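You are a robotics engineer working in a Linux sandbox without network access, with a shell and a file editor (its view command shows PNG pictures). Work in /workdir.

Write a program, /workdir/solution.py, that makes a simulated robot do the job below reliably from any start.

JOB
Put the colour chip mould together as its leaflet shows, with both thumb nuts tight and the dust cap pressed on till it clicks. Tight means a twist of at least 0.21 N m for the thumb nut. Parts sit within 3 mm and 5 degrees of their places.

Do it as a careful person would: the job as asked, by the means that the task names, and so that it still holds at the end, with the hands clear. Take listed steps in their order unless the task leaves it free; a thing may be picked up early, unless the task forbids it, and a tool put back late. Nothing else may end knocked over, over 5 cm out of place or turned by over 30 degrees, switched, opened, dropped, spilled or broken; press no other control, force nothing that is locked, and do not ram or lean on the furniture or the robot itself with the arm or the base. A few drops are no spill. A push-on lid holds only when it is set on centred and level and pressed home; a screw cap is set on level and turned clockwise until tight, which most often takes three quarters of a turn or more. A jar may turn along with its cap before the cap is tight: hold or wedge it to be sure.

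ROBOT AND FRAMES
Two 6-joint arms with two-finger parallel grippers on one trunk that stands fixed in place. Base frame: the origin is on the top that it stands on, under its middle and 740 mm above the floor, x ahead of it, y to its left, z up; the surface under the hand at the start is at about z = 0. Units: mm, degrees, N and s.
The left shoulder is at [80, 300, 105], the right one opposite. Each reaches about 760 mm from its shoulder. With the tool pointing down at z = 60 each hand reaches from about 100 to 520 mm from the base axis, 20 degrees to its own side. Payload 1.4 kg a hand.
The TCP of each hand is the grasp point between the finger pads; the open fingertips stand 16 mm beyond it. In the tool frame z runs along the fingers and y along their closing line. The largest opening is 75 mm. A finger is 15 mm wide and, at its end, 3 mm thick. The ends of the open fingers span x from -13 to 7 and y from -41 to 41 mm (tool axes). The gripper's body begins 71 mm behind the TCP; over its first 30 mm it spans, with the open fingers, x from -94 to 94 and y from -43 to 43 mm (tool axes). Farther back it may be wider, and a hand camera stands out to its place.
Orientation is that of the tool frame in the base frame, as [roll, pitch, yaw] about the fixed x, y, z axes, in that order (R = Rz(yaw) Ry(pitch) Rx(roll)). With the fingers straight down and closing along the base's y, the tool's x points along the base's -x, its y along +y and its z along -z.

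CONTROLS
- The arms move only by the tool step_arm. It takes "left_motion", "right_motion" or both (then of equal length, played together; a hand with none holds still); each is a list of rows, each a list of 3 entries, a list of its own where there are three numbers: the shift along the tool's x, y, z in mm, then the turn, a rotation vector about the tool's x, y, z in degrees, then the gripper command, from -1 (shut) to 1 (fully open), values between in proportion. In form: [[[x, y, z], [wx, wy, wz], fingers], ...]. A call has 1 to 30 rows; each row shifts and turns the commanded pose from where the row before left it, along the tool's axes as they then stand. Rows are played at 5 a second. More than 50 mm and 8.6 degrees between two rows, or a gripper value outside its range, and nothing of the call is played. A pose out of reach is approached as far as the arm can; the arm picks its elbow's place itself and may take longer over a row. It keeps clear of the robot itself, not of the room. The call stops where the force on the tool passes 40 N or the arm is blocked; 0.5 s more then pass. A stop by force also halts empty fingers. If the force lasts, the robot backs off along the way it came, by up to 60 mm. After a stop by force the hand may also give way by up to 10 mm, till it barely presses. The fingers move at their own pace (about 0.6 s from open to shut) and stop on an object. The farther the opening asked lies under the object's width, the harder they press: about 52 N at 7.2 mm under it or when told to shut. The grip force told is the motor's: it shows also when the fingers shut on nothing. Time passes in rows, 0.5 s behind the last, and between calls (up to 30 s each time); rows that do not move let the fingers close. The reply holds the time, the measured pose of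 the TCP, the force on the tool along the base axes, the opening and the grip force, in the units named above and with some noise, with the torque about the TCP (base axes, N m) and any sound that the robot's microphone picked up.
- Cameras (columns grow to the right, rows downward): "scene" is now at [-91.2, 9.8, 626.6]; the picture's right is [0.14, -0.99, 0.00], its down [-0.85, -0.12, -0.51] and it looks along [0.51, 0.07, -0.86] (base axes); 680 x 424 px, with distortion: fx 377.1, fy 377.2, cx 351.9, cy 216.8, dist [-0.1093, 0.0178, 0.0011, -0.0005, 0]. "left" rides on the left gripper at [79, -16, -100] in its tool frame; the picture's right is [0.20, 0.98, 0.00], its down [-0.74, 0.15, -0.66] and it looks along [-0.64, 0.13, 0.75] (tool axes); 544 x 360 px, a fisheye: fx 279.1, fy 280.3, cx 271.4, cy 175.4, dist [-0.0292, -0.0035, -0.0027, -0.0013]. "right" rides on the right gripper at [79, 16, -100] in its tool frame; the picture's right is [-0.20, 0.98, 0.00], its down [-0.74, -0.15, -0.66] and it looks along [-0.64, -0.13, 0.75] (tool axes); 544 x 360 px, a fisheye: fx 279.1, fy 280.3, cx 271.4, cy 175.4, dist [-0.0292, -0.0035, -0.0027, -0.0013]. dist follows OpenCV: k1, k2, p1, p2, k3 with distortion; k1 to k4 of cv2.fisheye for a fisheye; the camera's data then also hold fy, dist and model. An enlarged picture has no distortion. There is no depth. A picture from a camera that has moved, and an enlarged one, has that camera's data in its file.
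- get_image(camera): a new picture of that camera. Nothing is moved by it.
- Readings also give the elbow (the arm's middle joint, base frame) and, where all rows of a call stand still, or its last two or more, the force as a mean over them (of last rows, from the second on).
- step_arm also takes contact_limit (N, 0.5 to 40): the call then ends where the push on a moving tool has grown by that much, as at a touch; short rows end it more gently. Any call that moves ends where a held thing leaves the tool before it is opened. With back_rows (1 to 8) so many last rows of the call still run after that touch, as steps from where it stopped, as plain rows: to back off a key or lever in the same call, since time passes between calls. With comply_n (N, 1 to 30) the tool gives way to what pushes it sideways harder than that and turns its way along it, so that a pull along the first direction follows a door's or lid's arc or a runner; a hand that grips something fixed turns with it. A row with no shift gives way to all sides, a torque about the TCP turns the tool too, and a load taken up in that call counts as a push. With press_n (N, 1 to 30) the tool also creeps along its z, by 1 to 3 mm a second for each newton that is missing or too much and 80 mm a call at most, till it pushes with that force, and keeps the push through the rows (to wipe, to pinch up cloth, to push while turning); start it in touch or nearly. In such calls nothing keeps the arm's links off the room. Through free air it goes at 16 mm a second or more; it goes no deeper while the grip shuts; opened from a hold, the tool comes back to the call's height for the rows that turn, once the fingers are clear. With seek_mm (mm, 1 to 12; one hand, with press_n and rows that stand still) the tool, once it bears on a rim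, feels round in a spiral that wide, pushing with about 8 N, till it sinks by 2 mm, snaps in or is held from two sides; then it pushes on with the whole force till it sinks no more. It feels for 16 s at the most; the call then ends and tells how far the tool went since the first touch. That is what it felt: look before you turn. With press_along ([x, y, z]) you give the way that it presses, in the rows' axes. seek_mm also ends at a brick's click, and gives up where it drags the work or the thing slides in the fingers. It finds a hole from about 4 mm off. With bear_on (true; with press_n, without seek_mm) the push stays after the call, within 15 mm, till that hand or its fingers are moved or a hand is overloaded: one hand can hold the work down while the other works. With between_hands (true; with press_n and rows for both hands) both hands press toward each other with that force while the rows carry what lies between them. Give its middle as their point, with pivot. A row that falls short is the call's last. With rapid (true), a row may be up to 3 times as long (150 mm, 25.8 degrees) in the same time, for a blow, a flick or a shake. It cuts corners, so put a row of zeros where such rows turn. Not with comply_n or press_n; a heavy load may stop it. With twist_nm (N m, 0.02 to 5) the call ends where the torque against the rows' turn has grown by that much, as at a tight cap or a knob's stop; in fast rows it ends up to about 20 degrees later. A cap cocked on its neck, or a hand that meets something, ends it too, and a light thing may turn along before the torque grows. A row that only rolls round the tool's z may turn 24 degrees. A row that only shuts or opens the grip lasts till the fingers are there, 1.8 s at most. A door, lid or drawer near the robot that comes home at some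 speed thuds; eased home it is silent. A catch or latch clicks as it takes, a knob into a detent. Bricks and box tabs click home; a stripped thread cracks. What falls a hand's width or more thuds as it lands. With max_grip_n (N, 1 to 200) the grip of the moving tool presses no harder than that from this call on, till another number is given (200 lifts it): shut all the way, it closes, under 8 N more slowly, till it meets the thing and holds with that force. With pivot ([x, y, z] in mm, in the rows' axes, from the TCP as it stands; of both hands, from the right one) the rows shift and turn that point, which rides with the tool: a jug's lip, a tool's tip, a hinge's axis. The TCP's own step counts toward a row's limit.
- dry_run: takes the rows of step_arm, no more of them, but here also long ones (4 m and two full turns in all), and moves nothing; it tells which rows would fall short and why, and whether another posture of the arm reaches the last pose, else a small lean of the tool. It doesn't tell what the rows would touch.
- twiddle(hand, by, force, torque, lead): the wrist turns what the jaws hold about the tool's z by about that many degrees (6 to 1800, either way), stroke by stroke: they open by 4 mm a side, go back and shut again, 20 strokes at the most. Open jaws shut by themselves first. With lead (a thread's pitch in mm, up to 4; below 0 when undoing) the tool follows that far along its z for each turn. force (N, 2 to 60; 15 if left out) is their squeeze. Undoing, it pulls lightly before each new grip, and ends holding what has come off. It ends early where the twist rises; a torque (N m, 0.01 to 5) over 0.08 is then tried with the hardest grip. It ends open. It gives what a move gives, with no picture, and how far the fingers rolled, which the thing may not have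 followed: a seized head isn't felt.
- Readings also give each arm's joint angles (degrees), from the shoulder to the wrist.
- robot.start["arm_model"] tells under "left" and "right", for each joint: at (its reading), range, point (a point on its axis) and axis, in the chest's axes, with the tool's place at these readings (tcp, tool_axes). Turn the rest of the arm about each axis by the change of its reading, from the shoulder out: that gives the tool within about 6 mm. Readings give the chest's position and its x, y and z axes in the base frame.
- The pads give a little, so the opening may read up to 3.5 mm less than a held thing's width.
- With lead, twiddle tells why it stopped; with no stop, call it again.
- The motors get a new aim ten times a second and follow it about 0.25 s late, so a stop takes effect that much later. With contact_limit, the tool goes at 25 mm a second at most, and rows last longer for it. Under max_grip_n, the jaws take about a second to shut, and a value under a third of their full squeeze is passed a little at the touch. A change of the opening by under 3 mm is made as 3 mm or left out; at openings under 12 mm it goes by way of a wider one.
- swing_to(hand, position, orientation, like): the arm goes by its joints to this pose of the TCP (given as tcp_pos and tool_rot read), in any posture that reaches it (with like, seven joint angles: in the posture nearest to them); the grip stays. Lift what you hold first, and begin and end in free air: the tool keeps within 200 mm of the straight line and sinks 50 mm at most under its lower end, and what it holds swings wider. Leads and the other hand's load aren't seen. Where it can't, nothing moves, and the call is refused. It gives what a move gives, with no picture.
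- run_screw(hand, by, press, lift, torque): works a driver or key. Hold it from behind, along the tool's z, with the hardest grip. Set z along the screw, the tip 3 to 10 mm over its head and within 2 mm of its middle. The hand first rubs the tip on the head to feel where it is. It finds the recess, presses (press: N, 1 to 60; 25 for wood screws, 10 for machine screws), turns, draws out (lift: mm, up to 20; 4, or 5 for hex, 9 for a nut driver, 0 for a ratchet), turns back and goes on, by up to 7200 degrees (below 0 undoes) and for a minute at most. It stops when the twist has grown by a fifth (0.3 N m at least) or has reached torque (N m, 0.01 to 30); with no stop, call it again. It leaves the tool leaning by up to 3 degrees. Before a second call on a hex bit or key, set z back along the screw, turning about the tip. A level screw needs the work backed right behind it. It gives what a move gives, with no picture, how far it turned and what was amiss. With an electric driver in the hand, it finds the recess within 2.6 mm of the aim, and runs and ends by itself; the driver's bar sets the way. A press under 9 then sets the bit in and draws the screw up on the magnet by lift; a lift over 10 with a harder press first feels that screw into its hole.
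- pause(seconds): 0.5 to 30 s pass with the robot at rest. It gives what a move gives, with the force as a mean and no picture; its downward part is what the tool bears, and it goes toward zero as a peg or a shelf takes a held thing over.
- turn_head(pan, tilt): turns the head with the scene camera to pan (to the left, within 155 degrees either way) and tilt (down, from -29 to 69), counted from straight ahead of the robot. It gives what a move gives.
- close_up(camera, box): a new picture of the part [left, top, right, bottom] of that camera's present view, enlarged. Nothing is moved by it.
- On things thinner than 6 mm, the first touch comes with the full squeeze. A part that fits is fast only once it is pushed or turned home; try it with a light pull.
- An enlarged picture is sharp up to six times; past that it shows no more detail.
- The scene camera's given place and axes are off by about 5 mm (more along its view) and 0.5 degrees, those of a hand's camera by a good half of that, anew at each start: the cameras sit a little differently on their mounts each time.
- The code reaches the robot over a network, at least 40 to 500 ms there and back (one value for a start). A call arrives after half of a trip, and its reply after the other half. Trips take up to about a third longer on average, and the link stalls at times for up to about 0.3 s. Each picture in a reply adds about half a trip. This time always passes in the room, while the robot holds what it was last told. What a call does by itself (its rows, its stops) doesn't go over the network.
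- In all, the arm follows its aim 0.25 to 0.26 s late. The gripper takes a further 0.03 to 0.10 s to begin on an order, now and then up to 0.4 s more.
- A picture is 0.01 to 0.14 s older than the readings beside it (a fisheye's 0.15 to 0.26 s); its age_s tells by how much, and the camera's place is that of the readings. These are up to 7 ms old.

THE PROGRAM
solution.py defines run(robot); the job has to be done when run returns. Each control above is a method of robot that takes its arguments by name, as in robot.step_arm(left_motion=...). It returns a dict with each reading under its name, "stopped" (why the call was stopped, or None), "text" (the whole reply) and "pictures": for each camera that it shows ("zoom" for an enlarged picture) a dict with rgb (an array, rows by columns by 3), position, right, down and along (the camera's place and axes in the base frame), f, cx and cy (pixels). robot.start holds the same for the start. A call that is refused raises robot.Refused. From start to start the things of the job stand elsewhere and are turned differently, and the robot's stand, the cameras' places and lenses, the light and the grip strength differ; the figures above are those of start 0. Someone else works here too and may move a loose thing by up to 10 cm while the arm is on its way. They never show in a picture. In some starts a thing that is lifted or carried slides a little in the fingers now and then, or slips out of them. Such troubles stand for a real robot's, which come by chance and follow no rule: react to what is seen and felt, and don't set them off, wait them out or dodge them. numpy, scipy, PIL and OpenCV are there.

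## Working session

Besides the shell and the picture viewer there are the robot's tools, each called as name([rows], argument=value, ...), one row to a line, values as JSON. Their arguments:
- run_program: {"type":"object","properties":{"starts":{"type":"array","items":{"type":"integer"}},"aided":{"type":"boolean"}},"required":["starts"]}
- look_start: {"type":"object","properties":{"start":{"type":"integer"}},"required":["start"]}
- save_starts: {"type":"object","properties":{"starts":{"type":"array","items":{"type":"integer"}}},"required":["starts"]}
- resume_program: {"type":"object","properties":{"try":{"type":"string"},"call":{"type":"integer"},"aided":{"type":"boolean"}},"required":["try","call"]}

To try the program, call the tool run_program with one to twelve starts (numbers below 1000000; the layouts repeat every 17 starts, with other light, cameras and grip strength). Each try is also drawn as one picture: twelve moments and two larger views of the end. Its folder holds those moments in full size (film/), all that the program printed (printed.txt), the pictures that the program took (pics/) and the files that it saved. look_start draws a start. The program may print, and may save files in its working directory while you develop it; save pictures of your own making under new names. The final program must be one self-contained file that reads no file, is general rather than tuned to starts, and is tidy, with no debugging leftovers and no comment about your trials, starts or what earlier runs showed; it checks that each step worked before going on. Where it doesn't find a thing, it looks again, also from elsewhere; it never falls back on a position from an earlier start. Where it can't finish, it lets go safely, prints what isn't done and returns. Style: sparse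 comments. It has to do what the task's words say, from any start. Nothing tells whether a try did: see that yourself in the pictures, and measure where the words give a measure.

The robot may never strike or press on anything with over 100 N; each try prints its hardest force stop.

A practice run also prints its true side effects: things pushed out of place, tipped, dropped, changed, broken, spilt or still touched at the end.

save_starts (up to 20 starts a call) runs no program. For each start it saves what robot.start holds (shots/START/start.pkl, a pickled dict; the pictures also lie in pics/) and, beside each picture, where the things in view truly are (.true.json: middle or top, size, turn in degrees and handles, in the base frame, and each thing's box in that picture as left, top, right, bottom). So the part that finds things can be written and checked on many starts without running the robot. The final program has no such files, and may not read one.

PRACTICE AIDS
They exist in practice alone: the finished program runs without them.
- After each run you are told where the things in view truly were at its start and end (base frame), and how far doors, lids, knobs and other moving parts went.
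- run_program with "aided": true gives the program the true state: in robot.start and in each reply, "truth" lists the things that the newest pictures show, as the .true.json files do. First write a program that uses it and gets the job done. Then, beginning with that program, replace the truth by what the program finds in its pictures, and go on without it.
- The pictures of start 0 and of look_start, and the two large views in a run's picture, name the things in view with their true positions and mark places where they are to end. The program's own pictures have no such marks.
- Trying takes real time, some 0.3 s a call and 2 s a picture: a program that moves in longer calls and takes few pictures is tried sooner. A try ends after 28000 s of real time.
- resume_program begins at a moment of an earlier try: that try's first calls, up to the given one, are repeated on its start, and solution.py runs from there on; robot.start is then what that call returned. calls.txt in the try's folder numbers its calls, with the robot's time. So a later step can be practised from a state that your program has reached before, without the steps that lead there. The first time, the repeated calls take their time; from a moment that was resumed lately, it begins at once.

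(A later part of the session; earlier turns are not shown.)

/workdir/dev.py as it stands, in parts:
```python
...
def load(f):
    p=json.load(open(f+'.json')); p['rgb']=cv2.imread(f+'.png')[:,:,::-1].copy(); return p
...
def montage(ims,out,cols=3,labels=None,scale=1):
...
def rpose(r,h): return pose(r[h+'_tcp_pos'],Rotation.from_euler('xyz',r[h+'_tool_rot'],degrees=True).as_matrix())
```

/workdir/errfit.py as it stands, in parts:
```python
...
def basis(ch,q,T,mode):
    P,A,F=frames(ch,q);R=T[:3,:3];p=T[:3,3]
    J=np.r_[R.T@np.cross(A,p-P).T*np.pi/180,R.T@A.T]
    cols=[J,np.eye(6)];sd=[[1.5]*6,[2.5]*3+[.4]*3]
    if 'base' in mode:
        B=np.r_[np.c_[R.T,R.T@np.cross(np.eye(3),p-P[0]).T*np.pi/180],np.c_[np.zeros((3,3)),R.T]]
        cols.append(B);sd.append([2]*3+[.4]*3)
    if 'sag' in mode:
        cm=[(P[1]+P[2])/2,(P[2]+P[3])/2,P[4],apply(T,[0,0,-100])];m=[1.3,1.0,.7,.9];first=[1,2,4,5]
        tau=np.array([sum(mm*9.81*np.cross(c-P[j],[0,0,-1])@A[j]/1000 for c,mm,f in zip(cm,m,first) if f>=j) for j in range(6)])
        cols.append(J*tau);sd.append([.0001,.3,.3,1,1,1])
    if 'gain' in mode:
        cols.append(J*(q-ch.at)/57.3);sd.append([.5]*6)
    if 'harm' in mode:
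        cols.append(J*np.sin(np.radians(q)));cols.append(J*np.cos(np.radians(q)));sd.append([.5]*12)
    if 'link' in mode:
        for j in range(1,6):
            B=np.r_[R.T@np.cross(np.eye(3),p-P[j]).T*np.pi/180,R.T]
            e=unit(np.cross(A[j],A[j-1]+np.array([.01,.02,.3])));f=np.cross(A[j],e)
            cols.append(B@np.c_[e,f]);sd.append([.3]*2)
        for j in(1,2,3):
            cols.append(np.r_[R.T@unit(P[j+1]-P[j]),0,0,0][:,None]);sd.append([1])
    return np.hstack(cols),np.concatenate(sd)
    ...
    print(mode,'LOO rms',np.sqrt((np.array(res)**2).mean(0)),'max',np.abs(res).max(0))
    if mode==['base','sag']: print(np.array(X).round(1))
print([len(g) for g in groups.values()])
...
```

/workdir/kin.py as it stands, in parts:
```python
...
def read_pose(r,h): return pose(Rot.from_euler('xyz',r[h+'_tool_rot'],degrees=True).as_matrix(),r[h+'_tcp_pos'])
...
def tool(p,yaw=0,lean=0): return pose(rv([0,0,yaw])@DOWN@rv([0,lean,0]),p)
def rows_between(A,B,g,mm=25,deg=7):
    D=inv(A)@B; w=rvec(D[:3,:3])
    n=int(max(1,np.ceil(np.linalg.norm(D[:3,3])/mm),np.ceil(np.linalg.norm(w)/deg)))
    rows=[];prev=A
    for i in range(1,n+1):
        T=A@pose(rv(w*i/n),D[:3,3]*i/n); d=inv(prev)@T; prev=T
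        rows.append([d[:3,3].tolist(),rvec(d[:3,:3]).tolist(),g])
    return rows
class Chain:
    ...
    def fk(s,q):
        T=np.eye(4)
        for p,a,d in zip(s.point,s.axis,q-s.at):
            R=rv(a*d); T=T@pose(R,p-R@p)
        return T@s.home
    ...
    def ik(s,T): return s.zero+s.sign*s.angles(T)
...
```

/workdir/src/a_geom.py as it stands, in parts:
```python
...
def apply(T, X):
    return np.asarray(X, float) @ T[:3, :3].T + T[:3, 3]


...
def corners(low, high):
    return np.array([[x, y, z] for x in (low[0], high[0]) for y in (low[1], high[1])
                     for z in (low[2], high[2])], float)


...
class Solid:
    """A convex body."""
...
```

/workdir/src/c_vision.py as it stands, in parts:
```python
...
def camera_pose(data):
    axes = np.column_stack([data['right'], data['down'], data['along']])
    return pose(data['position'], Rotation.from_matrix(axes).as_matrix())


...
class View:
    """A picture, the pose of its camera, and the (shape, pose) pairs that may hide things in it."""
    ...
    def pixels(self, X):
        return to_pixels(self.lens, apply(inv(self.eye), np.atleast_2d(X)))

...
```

```bash
cd /workdir && sed -i 's/sd.append(\[2\]\*3+\[.4\]\*3)/sd.append([8]*3+[.7]*3)/; s/sd.append(\[1\])/sd.append([3])/; s/\[.0001,.3,.3,1,1,1\]/[.0001,.3,.3,1.5,1.5,1.5]/' errfit.py && sed -i "s/if mode==\['base','sag'\]: print(np.array(X).round(1))/if mode==['base','sag']: print(np.array(X).round(1));print(np.array(res)[np.abs(np.array(res)[:,4])>.45])/" errfit.py && python3 errfit.py | head -32
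```

```text
[] LOO rms [1.56 1.92 1.68 0.33 0.44 0.21] max [7.86 6.35 8.86 0.88 2.64 0.66]
['sag'] LOO rms [1.43 2.   1.37 0.29 0.45 0.2 ] max [7.38 7.16 6.6  0.75 2.58 0.56]
['base'] LOO rms [0.91 0.6  0.68 0.19 0.32 0.18] max [3.41 1.37 4.02 0.71 2.27 0.56]
['base', 'sag'] LOO rms [0.83 0.63 0.52 0.18 0.31 0.17] max [3.64 1.56 3.68 0.74 2.3  0.53]
[[  0.2  -1.4   1.8   0.9   1.4   0.3   0.3   0.3  -0.    0.1   0.3  -0.    6.8  -4.3  -1.8   0.3  -0.5  -0.    0.    0.1  -0.2   0.7   1.1   0.2]
 [ -0.1  -1.2  -0.   -2.5  -1.   -1.9   1.9   2.3  -4.2  -0.4   0.3  -0.2 -10.4   0.8   0.   -0.5  -0.1  -0.    0.    0.    0.    0.4   0.6   1.1]
 [  0.3  -0.1   0.8   1.5   0.8  -0.5  -0.6   3.4  -1.1  -0.1   0.1  -0.    9.6  -1.7  -2.7   0.4  -1.2  -0.1   0.    0.1  -0.    0.3   0.3  -0.1]
 [ -0.1  -0.2   1.    3.1  -1.5  -0.9  -1.3  -2.1   1.2   0.    0.   -0.   17.    0.   -6.1  -0.5  -1.5  -0.    0.    0.1  -0.1   1.2   0.7  -0.3]
 [  0.1  -0.6   0.    0.7  -0.2   0.6   2.4   1.6  -0.8  -0.1   0.1  -0.1   4.6   0.3  -2.2   0.7  -0.7  -0.    0.    0.    0.    0.4   0.1   1.5]
 [  0.2  -0.9   0.7  -1.1   0.7  -1.7   6.2  -1.4  -5.8   0.    0.1  -0.1  -2.1   2.3  -2.   -0.4  -0.4   0.1   0.    0.   -0.1   0.7   0.6   1.5]
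 [  0.2  -0.4   0.5   0.9  -0.1  -2.7  -1.8   5.3   1.5   0.1   0.3   0.1   2.9  -1.9  -2.4   0.2  -0.4  -0.    0.    0.   -0.2   0.9   0.9  -0.5]
 [  0.4  -0.3   1.   -1.9   1.8   2.4  -2.3  -1.5  -0.   -0.    0.2   0.2  -7.8  -0.5  -1.2  -0.4  -0.7   0.1   0.    0.   -0.1   0.4   0.5   1.7]]
[[-3.64  0.63 -3.68 -0.74 -2.3   0.1 ]
 [ 0.48 -0.96 -0.61  0.06  0.64 -0.22]
 [-0.41 -0.28 -0.72  0.11  0.5  -0.12]
 [ 0.56 -0.65  0.9   0.63  0.85  0.3 ]
 [-0.94  0.23 -0.44 -0.08 -0.5  -0.14]
 [ 2.53 -1.25 -0.56  0.23  0.59 -0.12]
 [-1.71 -0.03 -0.65  0.05 -0.61 -0.05]
 [-1.04 -0.1  -0.17  0.   -0.58 -0.01]
 [-1.29  0.22  0.03  0.24 -0.46  0.17]]
['base', 'sag', 'gain'] LOO rms [0.81 0.62 0.5  0.18 0.31 0.15] max [3.42 1.53 3.64 0.81 2.28 0.45]
['base', 'sag', 'harm'] LOO rms [0.81 0.62 0.49 0.18 0.32 0.15] max [3.39 1.53 3.65 0.8  2.27 0.41]
['base', 'sag', 'link'] LOO rms [0.84 0.64 0.51 0.17 0.31 0.17] max [3.64 1.45 3.63 0.75 2.27 0.44]
[15, 12, 15, 15, 15, 15, 15, 15]
[0.07 0.07 0.18 0.14 0.14 0.06]
[[ 0.04 -0.15  0.35  0.04  0.03  0.01]
 [ 0.13 -0.18  0.4   0.09 -0.02 -0.01]
 [ 0.18 -0.15 -0.41  0.1  -0.05  0.05]
 [-0.21  0.16  0.32  0.01 -0.04 -0.  ]
 [ 0.1   0.04  0.71  0.09 -0.04  0.04]
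 [ 0.35 -0.29 -0.04  0.09 -0.01 -0.05]]
```

```bash
cd /workdir && cat > exp4.py <<'E'
import pickle
def run(robot):
    S=robot.start;h='right'
    cmd=[read_pose(S,h)];ch=Chain(S['arm_model'][h],np.array(S['chest position']))
    log=[]
    def play(Ts,tag,g=-1,mm=25,still=0,**k):
        rows=[]
        for T in Ts: rows+=rows_between(cmd[0],T,g,mm,8);cmd[0]=T
        rows+=[[[0,0,0],[0,0,0],g]]*still
        r=robot.step_arm(right_motion=rows,**k)
        log.append(dict(tag=tag,cmd=cmd[0],read=read_pose(r,h),r={k:v for k,v in r.items() if k not in('pictures','truth')}))
        return r
    rng=np.random.default_rng(0)
    T0=tool([300,-150,130],40,0);play([T0],'go');q0=ch.ik(T0)
    for d in(1,-1,1):
        for i in range(12):
            q0=q0+d*np.array([.1,.1,.1,.15,.15,.15]);play([ch.fk(q0)],'stair')
    for i in range(3): play([cmd[0]],'rest')
    for i in range(25):
        q0=ch.ik(T0)+rng.normal(size=6)*.6;play([ch.fk(q0)],'rand')
    amp=np.array([.6,.6,.6,1,1,1])
    for i in range(10):
        q0=ch.ik(T0)+rng.normal(size=6)*.6;play([ch.fk(q0+amp*a) for a in(1,-.85,.7,-.55,.4,-.3,.2,-.1,0)],'dither')
    for i in range(10):
        q0=ch.ik(T0)+rng.normal(size=6)*.6;play([ch.fk(q0+amp*a) for a in(2,2,1.5,1,.7,.4,.2,.1,0)],'oneway')
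    T=tool([330,-260,40],0,0);play([tool([330,-260,130],0,0),T],'go')
    for z in range(38,8,-2):
        r=play([tool([330,-260,z],0,0)],'press')
        if r['stopped']:break
    play([T],'go');cmd[0]=T
    for lim in(2,4,8):
        r=play([tool([330,-260,10],0,0)],'touch%d'%lim,mm=2,contact_limit=lim);print(r['text'][:700])
        cmd[0]=read_pose(r,h)
        play([cmd[0]],'after');play([cmd[0]],'after');play([T],'go');play([T],'go')
    pickle.dump(dict(log=log,start=S),open('log.pkl','wb'))
E
cat kin.py exp4.py > solution.py; python3 - <<'E'
import json
for s in (5,14,12):
    print(s,[(t['name'],t['centre']) for t in json.load(open(f'/workdir/shots/{s}/pics/000_scene.true.json'))['things'] if t['centre'][1]<-150])
E
```

```text
5 [('sprue bush', [299.0, -175.0, 25.0]), ('locating ring', [394.0, -260.0, 14.0]), ('dust cap', [311.0, -269.0, 16.0]), ('thumb nut', [213.0, -179.0, 17.0]), ('folded orange t-shirt', [281.0, -428.0, 31.0])]
14 [('sprue bush', [459.0, -267.0, 25.0]), ('locating ring', [450.0, -198.0, 14.0]), ('dust cap', [338.0, -249.0, 16.0]), ('thumb nut', [168.0, -243.0, 17.0]), ('thumb nut', [257.0, -176.0, 17.0]), ('folded orange t-shirt', [281.0, -428.0, 31.0])]
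12 [('sprue bush', [167.0, -193.0, 25.0]), ('locating ring', [437.0, -226.0, 14.0]), ('dust cap', [380.0, -216.0, 16.0]), ('thumb nut', [275.0, -263.0, 17.0]), ('folded orange t-shirt', [281.0, -428.0, 31.0])]
```

```bash
cd /workdir && sed -i 's/330,-260/300,-135/g' exp4.py && cat kin.py exp4.py > solution.py
```

```text
(no output)
```

run_program(starts=[14,31])

```text
start 14: the program ran to its end; ended at 131 s after 117 calls; force stops 0; side effects: none; picture: runs/009_start14/film.png
truly, at the start (base frame, mm): mould bolster middle [245.0, 15.0, 42.0], turned -90.0 degrees; cavity insert middle [327.0, 312.0, 21.0], turned -179.0 degrees; guide pin middle [426.0, 128.0, 29.0], turned 27.0 degrees; core pin middle [461.0, 320.0, 23.0], turned 162.0 degrees; cavity insert middle [189.0, 328.0, 21.0], turned -129.0 degrees; guide pin middle [440.0, 287.0, 29.0], turned -55.0 degrees; core pin middle [479.0, 118.0, 5.0], turned -123.0 degrees; runner block middle [152.0, 107.0, 18.0], turned -120.0 degrees; top plate middle [390.0, -5.0, 23.0], turned -90.0 degrees; sprue bush middle [459.0, -267.0, 25.0], turned 70.0 degrees; locating ring middle [450.0, -198.0, 14.0], turned 14.0 degrees; dust cap middle [338.0, -249.0, 16.0], turned -114.0 degrees; thumb nut middle [168.0, -243.0, 17.0], turned -60.0 degrees; thumb nut middle [257.0, -176.0, 17.0], turned -173.0 degrees; orange t-shirt middle [353.0, 464.0, 32.0], its own corners (two of the hem, then the upper outer ends) [[393.0, 417.0, 2.0], [353.0, 481.0, 1.0], [372.0, 575.0, 7.0], [422.0, 495.0, 13.0]], the middle of its top edge [374.0, 584.0, 4.0], 19% lying open; folded orange t-shirt middle [281.0, -428.0, 31.0], turned -89.0 degrees
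truly, at the end (base frame, mm): mould bolster middle [245.0, 15.0, 42.0], turned -90.0 degrees; cavity insert middle [327.0, 312.0, 21.0], turned -179.0 degrees; guide pin middle [426.0, 128.0, 29.0], turned 27.0 degrees; core pin middle [461.0, 320.0, 23.0], turned 162.0 degrees; cavity insert middle [189.0, 328.0, 21.0], turned -129.0 degrees; guide pin middle [440.0, 287.0, 29.0], turned -55.0 degrees; core pin middle [479.0, 118.0, 5.0], turned -123.0 degrees; runner block middle [152.0, 107.0, 18.0], turned -120.0 degrees; top plate middle [390.0, -5.0, 23.0], turned -90.0 degrees; sprue bush middle [459.0, -267.0, 25.0], turned 70.0 degrees; locating ring middle [450.0, -198.0, 14.0], turned 14.0 degrees; dust cap middle [338.0, -249.0, 16.0], turned -114.0 degrees; thumb nut middle [168.0, -243.0, 17.0], turned -60.0 degrees; thumb nut middle [257.0, -176.0, 17.0], turned -173.0 degrees; blue kit board middle [315.0, 15.0, 12.0], turned -90.0 degrees; orange t-shirt middle [353.0, 464.0, 32.0], its own corners (two of the hem, then the upper outer ends) [[393.0, 417.0, 2.0], [353.0, 481.0, 1.0], [372.0, 575.0, 7.0], [422.0, 495.0, 13.0]], the middle of its top edge [374.0, 584.0, 4.0], 19% lying open
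clock: 116.0
left_tcp_pos: [398.1, 296.9, 109.4]
left_tool_rot: [-179.7, -1.0, -179.9]
left_contact_force: [0.2, 0.0, 0.2]
left_ft_torque: [0.01, -0.03, 0.01]
left_opening: 75.0
left_grasp_force: 0.0
left_joint angles: [0.3, 25.6, 0.0, 76.9, 78.6, 89.7, 0.4]
left_elbow: [193.9, 299.0, 342.9]
right_tcp_pos: [299.2, -135.2, 27.2]
right_tool_rot: [179.9, -0.1, 180.0]
right_contact_force: [-0.3, -0.2, 0.5]
right_ft_torque: [0.01, 0.0, -0.02]
right_opening: 0.0
right_grasp_force: 36.8
right_joint angles: [30.1, 16.0, 0.0, 109.0, 55.0, 89.8, 30.1]
right_elbow: [140.1, -253.0, 359.1]
right joints allow a turn about the tool's z of: [90.0, -160.0]
chest position: [-0.4, -0.0, 105.0]
chest axes: [[1.
clock: 121.6
left_tcp_pos: [398.1, 297.0, 109.4]
left_tool_rot: [-179.7, -1.0, -179.9]
left_contact_force: [-0.8, 0.0, 0.2]
left_ft_torque: [-0.01, 0.0, 0.01]
left_opening: 75.0
left_grasp_force: 0.1
left_joint angles: [0.3, 25.6, 0.0, 76.9, 78.6, 89.7, 0.4]
left_elbow: [193.9, 299.0, 342.9]
right_tcp_pos: [301.4, -133.6, 26.8]
right_tool_rot: [179.7, 0.0, -179.9]
right_contact_force: [0.7, -0.7, 0.7]
right_ft_torque: [0.0, 0.04, 0.0]
right_opening: 0.0
right_grasp_force: 36.2
right_joint angles: [30.1, 16.5, 0.0, 108.5, 54.9, 89.8, 30.0]
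right_elbow: [141.9, -252.0, 357.9]
right joints allow a turn about the tool's z of: [90.0, -160.0]
chest position: [-0.4, -0.0, 105.0]
chest axes: [[1.0, 
clock: 128.0
left_tcp_pos: [398.1, 297.0, 109.4]
left_tool_rot: [-179.7, -1.0, -179.9]
left_contact_force: [-0.7, -0.4, 1.6]
left_ft_torque: [0.0, 0.01, -0.01]
left_opening: 75.0
left_grasp_force: 0.0
left_joint angles: [0.3, 25.6, 0.0, 76.9, 78.6, 89.7, 0.4]
left_elbow: [193.9, 299.0, 342.9]
right_tcp_pos: [299.2, -135.8, 27.1]
right_tool_rot: [-179.9, 0.0, -180.0]
right_contact_force: [0.1, 0.1, -0.1]
right_ft_torque: [-0.03, 0.05, -0.01]
right_opening: 0.0
right_grasp_force: 36.3
right_joint angles: [30.2, 16.0, 0.0, 109.1, 55.0, 90.1, 30.2]
right_elbow: [140.2, -253.1, 359.1]
right joints allow a turn about the tool's z of: [90.0, -160.0]
chest position: [-0.4, -0.0, 105.0]
chest axes: [

start 31: the program ran to its end; ended at 143 s after 117 calls; force stops 0; side effects: none; picture: runs/009_start31/film.png
truly, at the start (base frame, mm): mould bolster middle [245.0, 15.0, 42.0], turned -90.0 degrees; cavity insert middle [327.0, 312.0, 21.0], turned -179.0 degrees; guide pin middle [426.0, 128.0, 29.0], turned 27.0 degrees; core pin middle [461.0, 320.0, 23.0], turned 162.0 degrees; cavity insert middle [189.0, 328.0, 21.0], turned -129.0 degrees; guide pin middle [440.0, 287.0, 29.0], turned -55.0 degrees; core pin middle [479.0, 118.0, 5.0], turned -123.0 degrees; runner block middle [152.0, 107.0, 18.0], turned -120.0 degrees; top plate middle [390.0, -5.0, 23.0], turned -90.0 degrees; sprue bush middle [459.0, -267.0, 25.0], turned 70.0 degrees; locating ring middle [450.0, -198.0, 14.0], turned 14.0 degrees; dust cap middle [338.0, -249.0, 16.0], turned -114.0 degrees; thumb nut middle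 [168.0, -243.0, 17.0], turned -60.0 degrees; thumb nut middle [257.0, -176.0, 17.0], turned -173.0 degrees; orange t-shirt middle [353.0, 464.0, 32.0], its own corners (two of the hem, then the upper outer ends) [[393.0, 417.0, 2.0], [353.0, 481.0, 1.0], [372.0, 575.0, 7.0], [422.0, 495.0, 13.0]], the middle of its top edge [374.0, 584.0, 4.0], 19% lying open; folded orange t-shirt middle [281.0, -428.0, 31.0], turned -89.0 degrees
truly, at the end (base frame, mm): mould bolster middle [245.0, 15.0, 42.0], turned -90.0 degrees; cavity insert middle [327.0, 312.0, 21.0], turned -179.0 degrees; guide pin middle [426.0, 128.0, 29.0], turned 27.0 degrees; core pin middle [461.0, 320.0, 23.0], turned 162.0 degrees; cavity insert middle [189.0, 328.0, 21.0], turned -129.0 degrees; guide pin middle [440.0, 287.0, 29.0], turned -55.0 degrees; core pin middle [479.0, 118.0, 5.0], turned -123.0 degrees; runner block middle [152.0, 107.0, 18.0], turned -120.0 degrees; top plate middle [390.0, -5.0, 23.0], turned -90.0 degrees; sprue bush middle [459.0, -267.0, 25.0], turned 70.0 degrees; locating ring middle [450.0, -198.0, 14.0], turned 14.0 degrees; dust cap middle [338.0, -249.0, 16.0], turned -114.0 degrees; thumb nut middle [168.0, -243.0, 17.0], turned -60.0 degrees; thumb nut middle [257.0, -176.0, 17.0], turned -173.0 degrees; blue kit board middle [315.0, 15.0, 12.0], turned -90.0 degrees; orange t-shirt middle [353.0, 464.0, 32.0], its own corners (two of the hem, then the upper outer ends) [[393.0, 417.0, 2.0], [353.0, 481.0, 1.0], [372.0, 575.0, 7.0], [422.0, 495.0, 13.0]], the middle of its top edge [374.0, 584.0, 4.0], 19% lying open
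clock: 126.2
left_tcp_pos: [397.8, 296.9, 109.3]
left_tool_rot: [-179.7, -1.0, -179.9]
left_contact_force: [0.2, -0.5, -0.5]
left_ft_torque: [0.0, 0.02, 0.01]
left_opening: 75.0
left_grasp_force: 0.1
left_joint angles: [0.3, 25.5, 0.0, 77.0, 78.5, 89.7, 0.4]
left_elbow: [194.0, 299.0, 343.0]
right_tcp_pos: [299.2, -134.5, 34.9]
right_tool_rot: [179.9, -0.3, -179.9]
right_contact_force: [0.3, 0.1, 0.0]
right_ft_torque: [-0.04, 0.04, 0.01]
right_opening: 0.0
right_grasp_force: 37.4
right_joint angles: [30.2, 15.7, 0.0, 107.6, 56.9, 89.7, 30.0]
right_elbow: [139.1, -254.0, 359.1]
right joints allow a turn about the tool's z of: [90.0, -160.0]
chest position: [-0.1, -0.0, 105.1]
chest axes: [[1.
clock: 132.4
left_tcp_pos: [397.8, 296.9, 109.3]
left_tool_rot: [-179.7, -1.0, -179.9]
left_contact_force: [0.2, 0.1, 0.5]
left_ft_torque: [0.01, -0.03, 0.01]
left_opening: 75.0
left_grasp_force: 0.0
left_joint angles: [0.3, 25.5, 0.0, 77.0, 78.5, 89.7, 0.4]
left_elbow: [194.0, 299.0, 343.0]
right_tcp_pos: [301.5, -134.5, 26.8]
right_tool_rot: [179.8, 0.4, 179.9]
right_contact_force: [-0.1, 1.3, 0.8]
right_ft_torque: [0.0, 0.04, -0.02]
right_opening: 0.0
right_grasp_force: 37.7
right_joint angles: [30.1, 16.1, 0.0, 108.9, 54.6, 90.1, 30.2]
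right_elbow: [141.0, -253.0, 359.2]
right joints allow a turn about the tool's z of: [90.0, -160.0]
chest position: [-0.1, -0.0, 105.1]
chest axes: [[1.0,
clock: 139.3
left_tcp_pos: [397.8, 296.9, 109.3]
left_tool_rot: [-179.7, -1.0, -179.9]
left_contact_force: [0.3, -0.5, -1.0]
left_ft_torque: [-0.02, -0.02, -0.01]
left_opening: 75.0
left_grasp_force: 0.1
left_joint angles: [0.3, 25.5, 0.0, 77.0, 78.5, 89.7, 0.4]
left_elbow: [194.0, 299.0, 343.0]
right_tcp_pos: [298.6, -136.6, 26.6]
right_tool_rot: [-179.7, -0.1, 179.9]
right_contact_force: [0.7, 0.9, 1.8]
right_ft_torque: [-0.07, -0.03, 0.0]
right_opening: 0.0
right_grasp_force: 37.6
right_joint angles: [30.2, 15.9, 0.0, 109.3, 55.0, 90.2, 30.2]
right_elbow: [139.9, -254.1, 358.9]
right joints allow a turn about the tool's z of: [90.0, -160.0]
chest position: [-0.1, -0.0, 105.1]
chest axes:
```

```bash
cd /workdir && cat > an4.py <<'E'
from dev import *
import kin
D=pickle.load(open(sys.argv[1]+'/log.pkl','rb'));ch=kin.Chain(D['start']['arm_model']['right'],np.array([0,0,104.8]))
prev=None
for l in D['log']:
    qc,qr=ch.ik(l['cmd']),ch.ik(l['read'])
    if l['tag'] in sys.argv[2:] or (l['tag'][:5]=='touch' and 'press' in sys.argv):
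      if 'press' in sys.argv: print(l['tag'],l['cmd'][2,3].round(1),l['read'][:3,3],l['r']['right_contact_force'],l['r']['right_ft_torque'],l['r']['stopped'])
      else: print(l['tag'],'dcmd',(qc-prev).round(2),'err',(qr-qc).round(2),(l['read']-l['cmd'])[:3,3].round(1),l['r']['right_contact_force'])
    prev=qc
E
python3 an4.py runs/009_start14 stair rest | awk 'NR%2==0' | cut -c1-150; python3 an4.py runs/009_start14 rand dither oneway | cut -c1-150 | sed -n '1,14p;26,33p;36,41p';  python3 an4.py runs/009_start14 press after go; python3 an4.py runs/009_start31 press after go | tail -22
```

```text
stair dcmd [0.1  0.1  0.1  0.15 0.15 0.15] err [-0.25 -0.14  0.23  0.01 -0.31 -0.05] [-0.7 -0.9 -0.2] [-1.6, -1.7, -1.5]
stair dcmd [0.1  0.1  0.1  0.15 0.15 0.15] err [-0.2  -0.32  0.15 -0.04 -0.47 -0.1 ] [-0.7 -0.1  0.8] [-0.5, -0.3, 0.2]
stair dcmd [0.1  0.1  0.1  0.15 0.15 0.15] err [ 0.12 -0.15 -0.04  0.03 -0.19  0.02] [-0.6  1.   0.8] [-0.1, -0.4, 0.1]
stair dcmd [0.1  0.1  0.1  0.15 0.15 0.15] err [ 0.15 -0.19 -0.13 -0.18 -0.07  0.05] [0.5 1.5 1.1] [0.9, -0.5, 0.5]
stair dcmd [0.1  0.1  0.1  0.15 0.15 0.15] err [-0.03 -0.18 -0.07  0.13 -0.16 -0.22] [-0.3 -0.1  1.1] [0.3, -0.9, -0.1]
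stair dcmd [0.1  0.1  0.1  0.15 0.15 0.15] err [-0.16 -0.2  -0.08 -0.23 -0.46 -0.05] [0.7 1.1 0.8] [-0.3, 0.0, -0.1]
stair dcmd [-0.1  -0.1  -0.1  -0.15 -0.15 -0.15] err [ 0.03 -0.06  0.12  0.11 -0.05  0.14] [-1.  -0.3 -0.1] [-0.5, -0.4, -0.4]
stair dcmd [-0.1  -0.1  -0.1  -0.15 -0.15 -0.15] err [0.08 0.18 0.08 0.23 0.22 0.29] [-1.  -0.7 -0.8] [-1.0, -0.3, -0.5]
stair dcmd [-0.1  -0.1  -0.1  -0.15 -0.15 -0.15] err [0.43 0.29 0.02 0.38 0.37 0.63] [-2.1  0.4 -1. ] [-0.1, 0.8, 0.3]
stair dcmd [-0.1  -0.1  -0.1  -0.15 -0.15 -0.15] err [-0.07  0.11 -0.03  0.23  0.29  0.13] [-0.1 -1.4 -0.2] [1.1, 0.8, -0.7]
stair dcmd [-0.1  -0.1  -0.1  -0.15 -0.15 -0.15] err [0.01 0.28 0.11 0.07 0.13 0.21] [-0.4 -0.5 -1.6] [0.4, -0.4, 0.3]
stair dcmd [-0.1  -0.1  -0.1  -0.15 -0.15 -0.15] err [0.1  0.21 0.11 0.02 0.54 0.1 ] [ 0.2 -1.1 -1.3] [1.8, 1.0, 1.7]
stair dcmd [0.1  0.1  0.1  0.15 0.15 0.15] err [ 0.21 -0.37  0.3  -0.19  0.26 -0.19] [-0.5 -0.2  0.5] [1.7, 0.9, 0.7]
stair dcmd [0.1  0.1  0.1  0.15 0.15 0.15] err [-0.06 -0.29  0.07  0.06  0.05 -0.26] [-0.2 -0.9  1.1] [0.0, -0.5, -0.6]
stair dcmd [0.1  0.1  0.1  0.15 0.15 0.15] err [-0.26 -0.4  -0.03 -0.04 -0.22 -0.15] [ 0.5 -0.5  1.8] [-1.2, -0.4, -0.1]
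stair dcmd [0.1  0.1  0.1  0.15 0.15 0.15] err [-0.18 -0.48 -0.06 -0.26 -0.09 -0.08] [1.3 0.1 2.1] [0.1, 0.1, 0.7]
stair dcmd [0.1  0.1  0.1  0.15 0.15 0.15] err [-0.17 -0.32  0.37 -0.46 -0.29 -0.16] [ 0.3  0.  -0.4] [0.6, 0.0, 0.4]
stair dcmd [0.1  0.1  0.1  0.15 0.15 0.15] err [ 0.11  0.02 -0.   -0.05 -0.21 -0.08] [-0.4  1.  -0.2] [0.0, -0.2, -0.4]
rest dcmd [0. 0. 0. 0. 0. 0.] err [ 0.11  0.02 -0.   -0.05 -0.21 -0.08] [-0.4  1.  -0.2] [-0.1, 0.4, -0.3]
rand dcmd [-1.13 -1.28 -0.82 -1.74 -2.12 -1.58] err [0.15 0.26 0.14 0.25 0.24 0.11] [-1.3 -0.7 -1.5] [1.6, 0.9, -0.2]
rand dcmd [ 0.71  0.65 -0.81 -0.82 -0.05 -0.19] err [-0.21 -0.32  0.67  0.09  0.15  0.15] [-2.  -3.  -0.9] [-0.9, -0.8, -0.7]
rand dcmd [-2.18 -0.7  -0.32  0.32  0.05 -0.22] err [0.08 0.12 0.46 0.06 0.14 0.08] [-1.8 -1.  -2.2] [0.0, -0.6, -1.1]
rand dcmd [ 1.64  0.76  0.67  1.26 -0.07  0.4 ] err [-0.14 -0.58 -0.11 -0.04  0.07 -0.  ] [ 0.8 -0.6  3. ] [-2.4, -1.1, -0.1]
rand dcmd [ 0.3  -0.57 -0.37 -1.37  0.13 -0.08] err [-0.01  0.11  0.22  0.34  0.14  0.  ] [-1.6 -1.6 -1. ] [0.0, -1.2, -0.2]
rand dcmd [-1.15 -0.18  0.35  0.88  0.4   0.08] err [ 0.12  0.02  0.1  -0.22 -0.23 -0.1 ] [-0.2  1.3 -0.7] [-0.5, -0.2, -1.4]
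rand dcmd [ 0.21  0.05  0.57  0.57 -0.89  0.7 ] err [-0.12 -0.13  0.03 -0.24  0.36 -0.12] [ 1.6 -1.   0.3] [-0.1, 0.9, 0.4]
rand dcmd [ 1.2   0.55 -0.31 -1.08  1.63  0.27] err [ 0.27 -0.56  0.55 -0.21 -0.05  0.4 ] [-2.4  0.6  0.4] [0.5, -0.1, 0.3]
rand dcmd [ 0.27  0.32  0.06 -0.54 -0.88 -0.78] err [ 0.16 -0.48  0.47 -0.21  0.41  0.34] [-1.  -0.8  0.4] [-1.0, -0.3, 0.0]
rand dcmd [-1.86 -0.55  0.04  1.14 -0.71 -0.79] err [ 0.11  0.06  0.44 -0.35  0.24  0.03] [-0.2 -0.3 -2.1] [1.0, -0.1, 1.2]
rand dcmd [ 0.51 -0.94  0.78 -0.71  0.91  0.24] err [-0.34  0.27  0.18  0.03 -0.33 -0.05] [-0.3 -1.  -1.9] [-1.9, -1.7, -0.7]
rand dcmd [ 1.21  1.49 -0.66 -1.03 -0.17  0.57] err [-0.35 -0.66  0.73 -0.01 -0.14 -0.21] [-1.9 -3.   0.4] [-0.4, 0.2, -0.1]
rand dcmd [-0.35 -1.16  0.71  0.53 -0.43  0.15] err [-0.06  0.41 -0.06 -0.16  0.21 -0.02] [ 1.4 -0.2 -1.8] [0.7, 0.3, 0.0]
rand dcmd [-0.57  1.57 -0.98  0.41  0.17 -1.22] err [-0.03 -0.49  0.44 -0.25  0.01  0.16] [-0.8 -0.6  0.5] [-2.5, -1.2, -1.2]
dither dcmd [-0.37  0.26  0.63 -0.24  0.47 -1.54] err [-0.13  0.01  0.02  0.02  0.11 -0.01] [ 0.4 -0.9 -0.1] [0.1, 0.9, -0.1]
dither dcmd [ 0.35 -0.11 -0.2  -1.13  0.32  0.71] err [-0.07 -0.05  0.23 -0.1  -0.07  0.2 ] [-0.4 -0.3 -0.7] [0.0, -0.1, 0.4]
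dither dcmd [-0.5  -0.08  1.8   1.41 -0.26 -0.71] err [ 0.07 -0.19  0.15 -0.09  0.06  0.15] [-0.4  0.1  0.2] [-0.2, 0.3, -0.3]
dither dcmd [ 1.31  0.69 -0.45  0.06  0.5   1.12] err [ 0.03  0.29 -0.16 -0.    0.01 -0.1 ] [ 0.7  0.5 -0.7] [1.2, 0.8, -0.5]
dither dcmd [-0.62 -0.64 -1.53  0.59 -1.71 -0.37] err [ 0.15  0.02  0.26 -0.38 -0.01 -0.04] [ 0.1  0.9 -1.3] [2.0, 0.6, 0.2]
dither dcmd [-0.49 -0.53  1.25 -0.74  0.9   0.46] err [ 0.17 -0.19  0.02  0.05  0.11  0.13] [-0.7  0.3  0.8] [-0.4, -0.2, -0.3]
dither dcmd [-0.16  1.46 -0.15 -0.17 -0.91 -1.1 ] err [-0.07  0.21 -0.18  0.06  0.07  0.22] [ 0.7 -0.  -0.3] [0.4, -0.3, 0.4]
dither dcmd [ 0.94 -0.86 -0.38  1.27  0.4   0.43] err [ 0.08  0.11 -0.09 -0.01  0.06  0.18] [ 0.2  0.5 -0.2] [-0.9, -0.6, 0.0]
oneway dcmd [-0.4   1.67 -0.57  1.12  0.16 -0.49] err [ 0.09  0.36 -0.3   0.39  0.11  0.23] [-0.4  0.1 -0.3] [1.8, 0.3, 0.7]
oneway dcmd [-0.08 -1.72 -0.05  1.49  0.07 -1.55] err [ 0.08  0.45 -0.02  0.35  0.49  0.39] [-0.6 -1.2 -1.5] [-0.3, -0.3, -0.3]
oneway dcmd [-0.39  0.74  0.22 -1.02  0.65  1.12] err [ 0.48  0.32 -0.24  0.59  0.49  0.28] [-1.7  0.3 -0. ] [-1.7, -0.6, -0.6]
oneway dcmd [ 0.11 -1.01 -0.12 -1.7   0.12  1.05] err [0.21 0.35 0.2  0.25 0.27 0.37] [-1.7 -0.5 -2.2] [-0.3, -0.2, -0.3]
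oneway dcmd [-0.47 -0.11 -0.64  0.3  -2.59 -1.64] err [ 0.27  0.32 -0.2   0.3   0.4   0.2 ] [-0.5  0.1 -0.5] [-1.8, -1.4, -1.6]
oneway dcmd [1.53 0.5  1.58 0.29 2.92 0.81] err [-0.09  0.15  0.16  0.25  0.02 -0.03] [-1.1 -1.3 -1.1] [0.2, -0.3, -0.3]
go 130.0 [ 299.5 -149.4  129.3] [1.0, 0.8, -0.1] [0.0, 0.01, 0.01] None
go 40.0 [ 300.5 -133.9   41.7] [-0.1, 0.4, 1.8] [-0.02, 0.04, 0.0] None
press 38.0 [ 300.  -133.7   39.3] [-0.1, 0.0, 1.0] [0.05, 0.04, -0.02] None
press 36.0 [ 300.1 -134.6   37.4] [0.1, -0.3, 0.4] [-0.01, 0.03, -0.01] None
press 34.0 [ 300.8 -134.3   36.5] [-0.5, 0.3, 0.2] [0.01, 0.0, -0.01] None
press 32.0 [ 301.  -134.5   33.8] [-0.6, 0.1, 0.2] [0.0, -0.01, 0.03] None
press 30.0 [ 300.6 -133.5   31.9] [1.0, 0.2, 0.2] [0.01, 0.04, 0.0] None
press 28.0 [ 300.8 -134.2   30.4] [0.4, 0.8, 0.7] [0.0, 0.02, -0.01] None
press 26.0 [ 300.6 -134.4   28.6] [0.1, 0.2, 0.1] [-0.02, 0.03, -0.02] None
press 24.0 [ 301.4 -134.    26.3] [-1.0, 0.4, 1.7] [-0.02, -0.01, 0.01] None
press 22.0 [ 301.3 -133.9   26.5] [1.4, 0.3, 2.9] [0.0, -0.04, 0.0] None
press 20.0 [ 301.4 -133.8   26.1] [0.6, -0.3, 5.0] [-0.02, -0.06, 0.03] None
press 18.0 [ 301.4 -133.7   26.1] [1.2, 0.9, 5.2] [-0.01, -0.02, 0.01] None
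press 16.0 [ 301.4 -133.6   26. ] [2.0, 0.5, 6.8] [-0.02, -0.05, -0.02] None
press 14.0 [ 301.3 -133.5   25.8] [1.5, 1.4, 9.4] [-0.01, -0.05, 0.0] None
press 12.0 [ 301.3 -133.5   25.5] [1.7, 0.6, 9.7] [-0.03, -0.05, 0.03] None
press 10.0 [ 301.4 -133.6   25.3] [0.2, 0.7, 10.4] [-0.03, -0.08, 0.03] None
go 40.0 [ 298.9 -135.9   37.4] [-0.3, -0.4, -1.0] [0.0, 0.0, 0.03] None
touch2 10.0 [ 299.2 -135.2   27.2] [-0.3, -0.2, 0.5] [0.01, 0.0, -0.02] stopped in row 10 (right hand): the force on the tool changed by as much as was asked; the commanded pose now lies on the row's line, as far along as the tool got
after 27.2 [ 299.3 -134.8   27. ] [0.6, -0.6, -0.1] [0.0, 0.0, 0.0] None
after 27.2 [ 299.3 -134.8   27. ] [0.2, -0.4, 0.1] [0.02, 0.02, -0.01] None
go 40.0 [ 299.4 -135.7   36.5] [0.1, 0.5, -0.6] [0.03, -0.02, 0.01] None
go 40.0 [ 299.5 -135.4   36.3] [-0.2, 0.1, 0.3] [-0.02, -0.03, 0.01] None
touch4 10.0 [ 301.4 -133.6   26.8] [0.7, -0.7, 0.7] [0.0, 0.04, 0.0] stopped in row 10 (right hand): the force on the tool changed by as much as was asked; the commanded pose now lies on the row's line, as far along as the tool got
after 26.8 [ 301.1 -133.6   26.7] [-0.9, -0.5, -0.2] [0.02, -0.06, 0.02] None
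after 26.8 [ 301.1 -133.6   26.7] [-0.6, 0.2, 1.3] [0.03, -0.01, -0.01] None
go 40.0 [ 298.8 -134.9   36.1] [0.6, 0.3, -0.4] [0.04, -0.01, -0.01] None
go 40.0 [ 299.2 -134.8   36.1] [-0.1, 0.3, -0.1] [0.02, -0.01, 0.01] None
touch8 10.0 [ 299.2 -135.8   27.1] [0.1, 0.1, -0.1] [-0.03, 0.05, -0.01] stopped in row 13 (right hand): the force on the tool changed by as much as was asked; the commanded pose now lies on the row's line, as far along as the tool got
after 27.1 [ 298.9 -135.7   26.2] [0.6, 0.1, 1.0] [-0.01, -0.03, -0.01] None
after 27.1 [ 298.9 -135.7   26.2] [-0.8, -0.4, 0.5] [0.04, -0.03, 0.01] None
go 40.0 [ 300.4 -134.6   35. ] [-0.4, -1.1, -0.4] [-0.01, 0.02, 0.06] None
go 40.0 [ 300.8 -135.    34.9] [-0.1, 0.2, -0.2] [0.0, -0.01, -0.02] None
press 20.0 [ 300.7 -133.8   25.9] [-0.1, 0.4, 5.2] [-0.03, -0.07, 0.03] None
press 18.0 [ 300.9 -134.    25.8] [-0.6, 1.4, 6.9] [-0.04, 0.0, 0.01] None
press 16.0 [ 300.8 -133.8   25.7] [0.5, 1.5, 7.0] [-0.05, -0.06, -0.01] None
press 14.0 [ 301.  -133.7   25.8] [0.6, 0.7, 9.2] [-0.05, -0.05, 0.02] None
press 12.0 [ 301.  -133.7   25.7] [1.0, 0.7, 11.0] [-0.07, -0.04, 0.0] None
press 10.0 [ 301.2 -133.9   25.5] [1.6, 1.6, 12.0] [-0.05, -0.08, -0.02] None
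go 40.0 [ 297.7 -134.8   35.9] [-2.0, -1.1, -0.3] [0.02, -0.04, 0.02] None
touch2 10.0 [ 299.2 -134.5   34.9] [0.3, 0.1, 0.0] [-0.04, 0.04, 0.01] stopped in row 4 (right hand): the force on the tool changed by as much as was asked; the commanded pose now lies on the row's line, as far along as the tool got
after 34.9 [ 299.2 -134.5   34.9] [-0.1, -0.4, 0.0] [0.01, 0.07, -0.03] None
after 34.9 [ 299.2 -134.5   34.9] [0.4, 0.0, -0.7] [0.01, 0.01, 0.0] None
go 40.0 [ 298.9 -136.1   37. ] [0.3, 0.1, -0.1] [-0.01, 0.01, -0.01] None
go 40.0 [ 299.  -136.    36.9] [-0.5, 0.7, -0.8] [0.01, -0.01, 0.02] None
touch4 10.0 [ 301.5 -134.5   26.8] [-0.1, 1.3, 0.8] [0.0, 0.04, -0.02] stopped in row 10 (right hand): the force on the tool changed by as much as was asked; the commanded pose now lies on the row's line, as far along as the tool got
after 26.8 [ 301.7 -134.6   26.7] [0.5, -0.5, 1.3] [-0.02, 0.01, -0.01] None
after 26.8 [ 301.6 -134.7   26.7] [0.6, 0.6, 1.0] [-0.05, 0.02, 0.03] None
go 40.0 [ 298.3 -136.6   35.7] [0.2, -0.1, -0.2] [0.03, 0.03, 0.0] None
go 40.0 [ 299.1 -136.4   36.2] [-0.4, 0.0, 0.5] [0.03, -0.02, -0.01] None
touch8 10.0 [ 298.6 -136.6   26.6] [0.7, 0.9, 1.8] [-0.07, -0.03, 0.0] stopped in row 13 (right hand): the force on the tool changed by as much as was asked; the commanded pose now lies on the row's line, as far along as the tool got
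after 26.6 [ 298.3 -136.8   26.6] [-0.6, 0.0, 0.7] [-0.01, -0.01, 0.01] None
after 26.6 [ 298.4 -136.8   26.6] [-0.1, 0.2, -0.1] [0.0, -0.01, 0.01] None
go 40.0 [ 301.9 -134.4   37.2] [1.6, 1.4, -0.1] [-0.04, 0.01, -0.04] None
go 40.0 [ 301.4 -134.4   37.4] [0.4, 0.6, -0.4] [0.0, -0.01, -0.01] None
```

```bash
cd /workdir
cat > t.py <<'E'
from dev import *
D=pickle.load(open(glob.glob('runs/00[678]_start%s'%sys.argv[1])[0]+'/log.pkl','rb'))
t=[l['pic']['rgb'] for l in D['log'] if l['tag']=='tile']
montage([t[i] for i in(5,4,3,2,1,0)],'v/a.png',3,scale=.9)
print([x.shape for x in t])
E
python3 t.py 0
```

```text
[(423, 680, 3), (423, 680, 3), (423, 680, 3), (423, 680, 3), (423, 680, 3), (423, 680, 3)]
```

View /workdir/v/a.png

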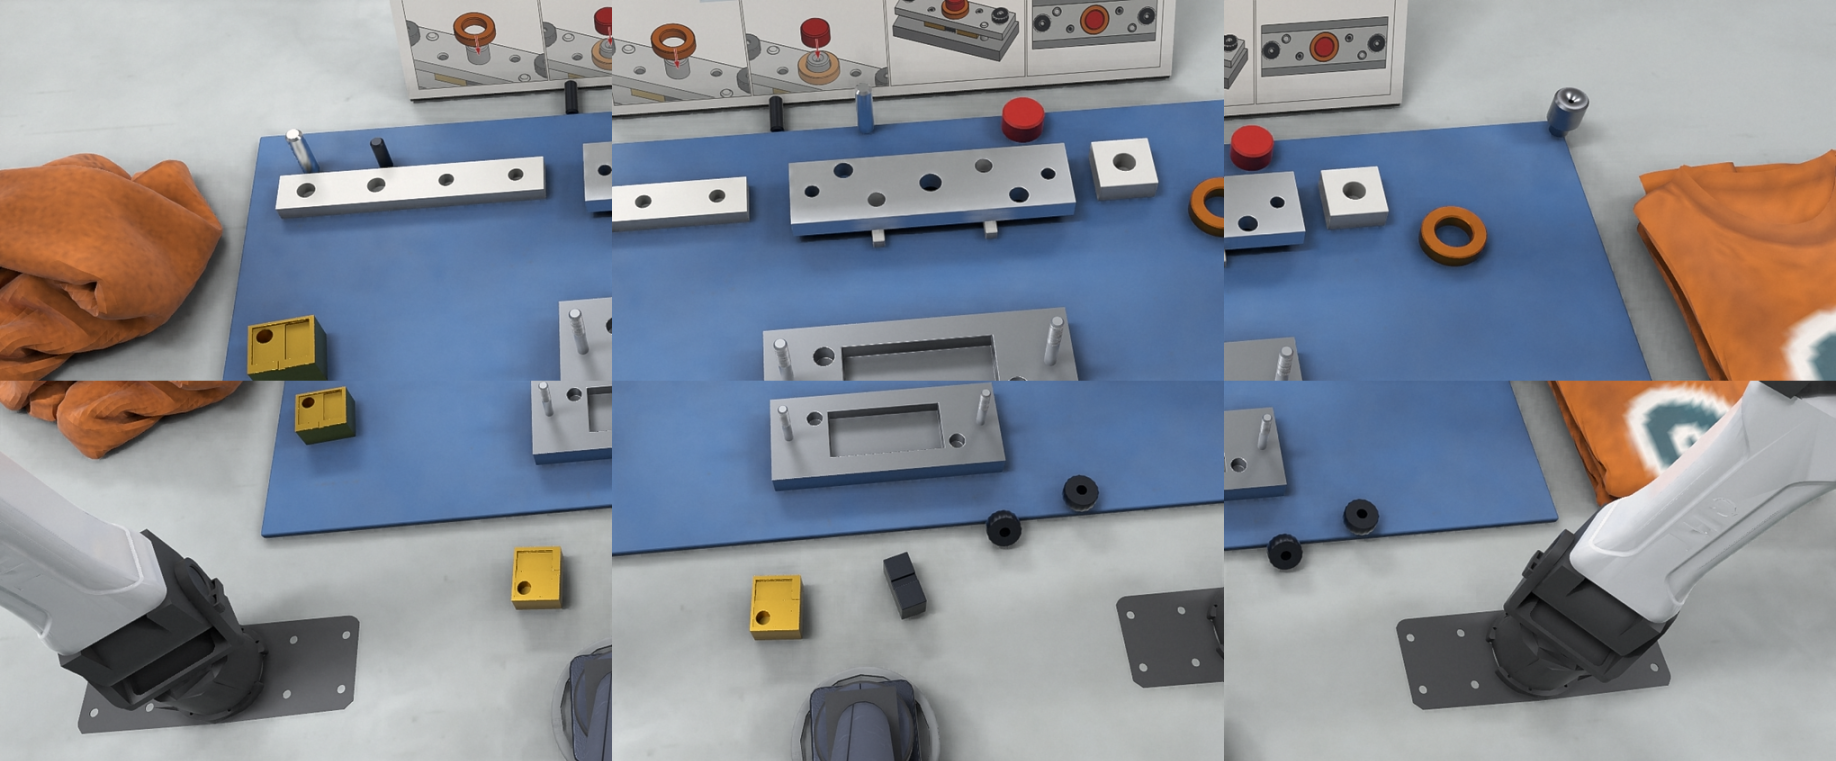

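```bash
cd /workdir && cat > t.py <<'E'
from dev import *
D=pickle.load(open('runs/005_start5/log.pkl','rb'))
print([(i,l['tag'],l.get('h')) for i,l in enumerate(D['log'])])
print(D['log'][-1].keys())
E
python3 t.py; sed -n 28,53p exp2.py
```

```text
[(0, 'bolster', 'right'), (1, 'bolster', 'right'), (2, 'bolster', 'right'), (3, 'bolster', 'right'), (4, 'bolster', 'right'), (5, 'plate', 'right'), (6, 'plate', 'right'), (7, 'sprue bush', 'right'), (8, 'sprue bush', 'right'), (9, 'locating ring', 'right'), (10, 'locating ring', 'right'), (11, 'dust cap', 'right'), (12, 'dust cap', 'right'), (13, 'thumb nut', 'right'), (14, 'thumb nut', 'right'), (15, 'bolster', 'left'), (16, 'bolster', 'left'), (17, 'bolster', 'left'), (18, 'bolster', 'left'), (19, 'bolster', 'left'), (20, 'cavity insert', 'left'), (21, 'cavity insert', 'left'), (22, 'guide pin', 'left'), (23, 'core pin', 'left'), (24, 'core pin', 'left'), (25, 'runner block', 'left'), (26, 'runner block', 'left'), (27, 'grip', 'left'), (28, 'grip', 'left'), (29, 'own', 'right'), (30, 'grip', 'left')]
dict_keys(['tag', 'h', 'r', 'pic', 'P'])
        T=tool([0,0,0],yaw,lean); c=T@mount[h]
        dirn=T[:3,:3]@np.array([-.42,0,.9])
        T[:3,3]=np.array(P)-dirn*dist-c[:3,3]
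        if ch[h].margin(T)<0: print('skip',tag,yaw,ch[h].ik(T).round()); return
        go(h,T,g); zoom(h,P,w,tag)
    th=S['truth']; 
    def at(n,i=0): return [t['centre'] for t in th if t['name']==n][i]
    for h,ys in(('right',(0,45,90,135,-30)),('left',(0,-45,-90,-135,30))):
        for y in ys: view(h,[245,15,28],y,215,140,'bolster')
        if h=='right':
            for y in (0,60): view(h,[390,-5,30],y,215,140,'plate',lean=-10)
            for n,i in(('sprue bush',0),('locating ring',0),('dust cap',0),('thumb nut',1)):
                for y,l in((0,0),(60,-25)): view(h,at(n,i),y,180,65,n,lean=l)
        else:
            for n,i in(('cavity insert',0),('guide pin',1),('core pin',0),('runner block',0)):
                for y,l in((0,0),(-60,-20)): view(h,at(n,i),y if n!='runner block' else y-60,185,65,n,lean=l)
        go(h,home[h])
    go('right',tool([280,-60,150],0,0))
    go('left',tool([280,120,130],-90,-45))
    zoom('left',[300,-60,200],90,'grip')
    go('right',tool([280,-60,150],0,0),-1)
    zoom('left',[300,-60,200],90,'grip')
    zoom('right',[280,-60,150],90,'own')
    go('right',tool([280,-60,150],90,0),1)
    zoom('left',[280,-60,200],90,'grip')
    pickle.dump(dict(log=log,start=S),open('log.pkl','wb'))
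```

```bash
cd /workdir && cat > t.py <<'E'
from dev import *
D=pickle.load(open('runs/005_start5/log.pkl','rb'))
def hand(w):
    S=[]
    for k in(-1,1):
        z=np.array([16,14.5,7,-12,-30,-50,-71.]);f=np.array([5.2,6.6,7.2,7.5,9.2,10,11]);b=np.array([-5,-6.9,-13.7,-28,-42.5,-56,-72]);t=np.array([1,2,3,6.1,12.2,20,20])
        S.append(Solid([(x,k*y,zz) for zz,ff,bb,tt in zip(z,f,b,t) for x in(ff,bb) for y in(w/2,min(43,w/2+tt))]))
    S.append(Solid(corners((-94,-43,-105),(14,43,-68))))
    S.append(Solid(corners((62,0,-118),(96,32,-82))))
    S.append(Solid(corners((-80,-36,-200),(-8,36,-105))))
    return S
ims=[]
for i,w in((27,75),(28,0),(30,75)):
    l=D['log'][i];v=View(l['pic'],camera_pose(l['pic']));T=rpose(l['r'],'right');im=np.clip(v.rgb*1.5,0,255).astype(np.uint8)
    for s in hand(w): cv2.polylines(im,[cv2.convexHull(v.pixels(apply(T,s.points)).astype(np.int32))],True,(0,255,0))
    ims.append(im)
montage(ims,'v/a.png',3)
E
python3 t.py
```

```text
(no output)
```

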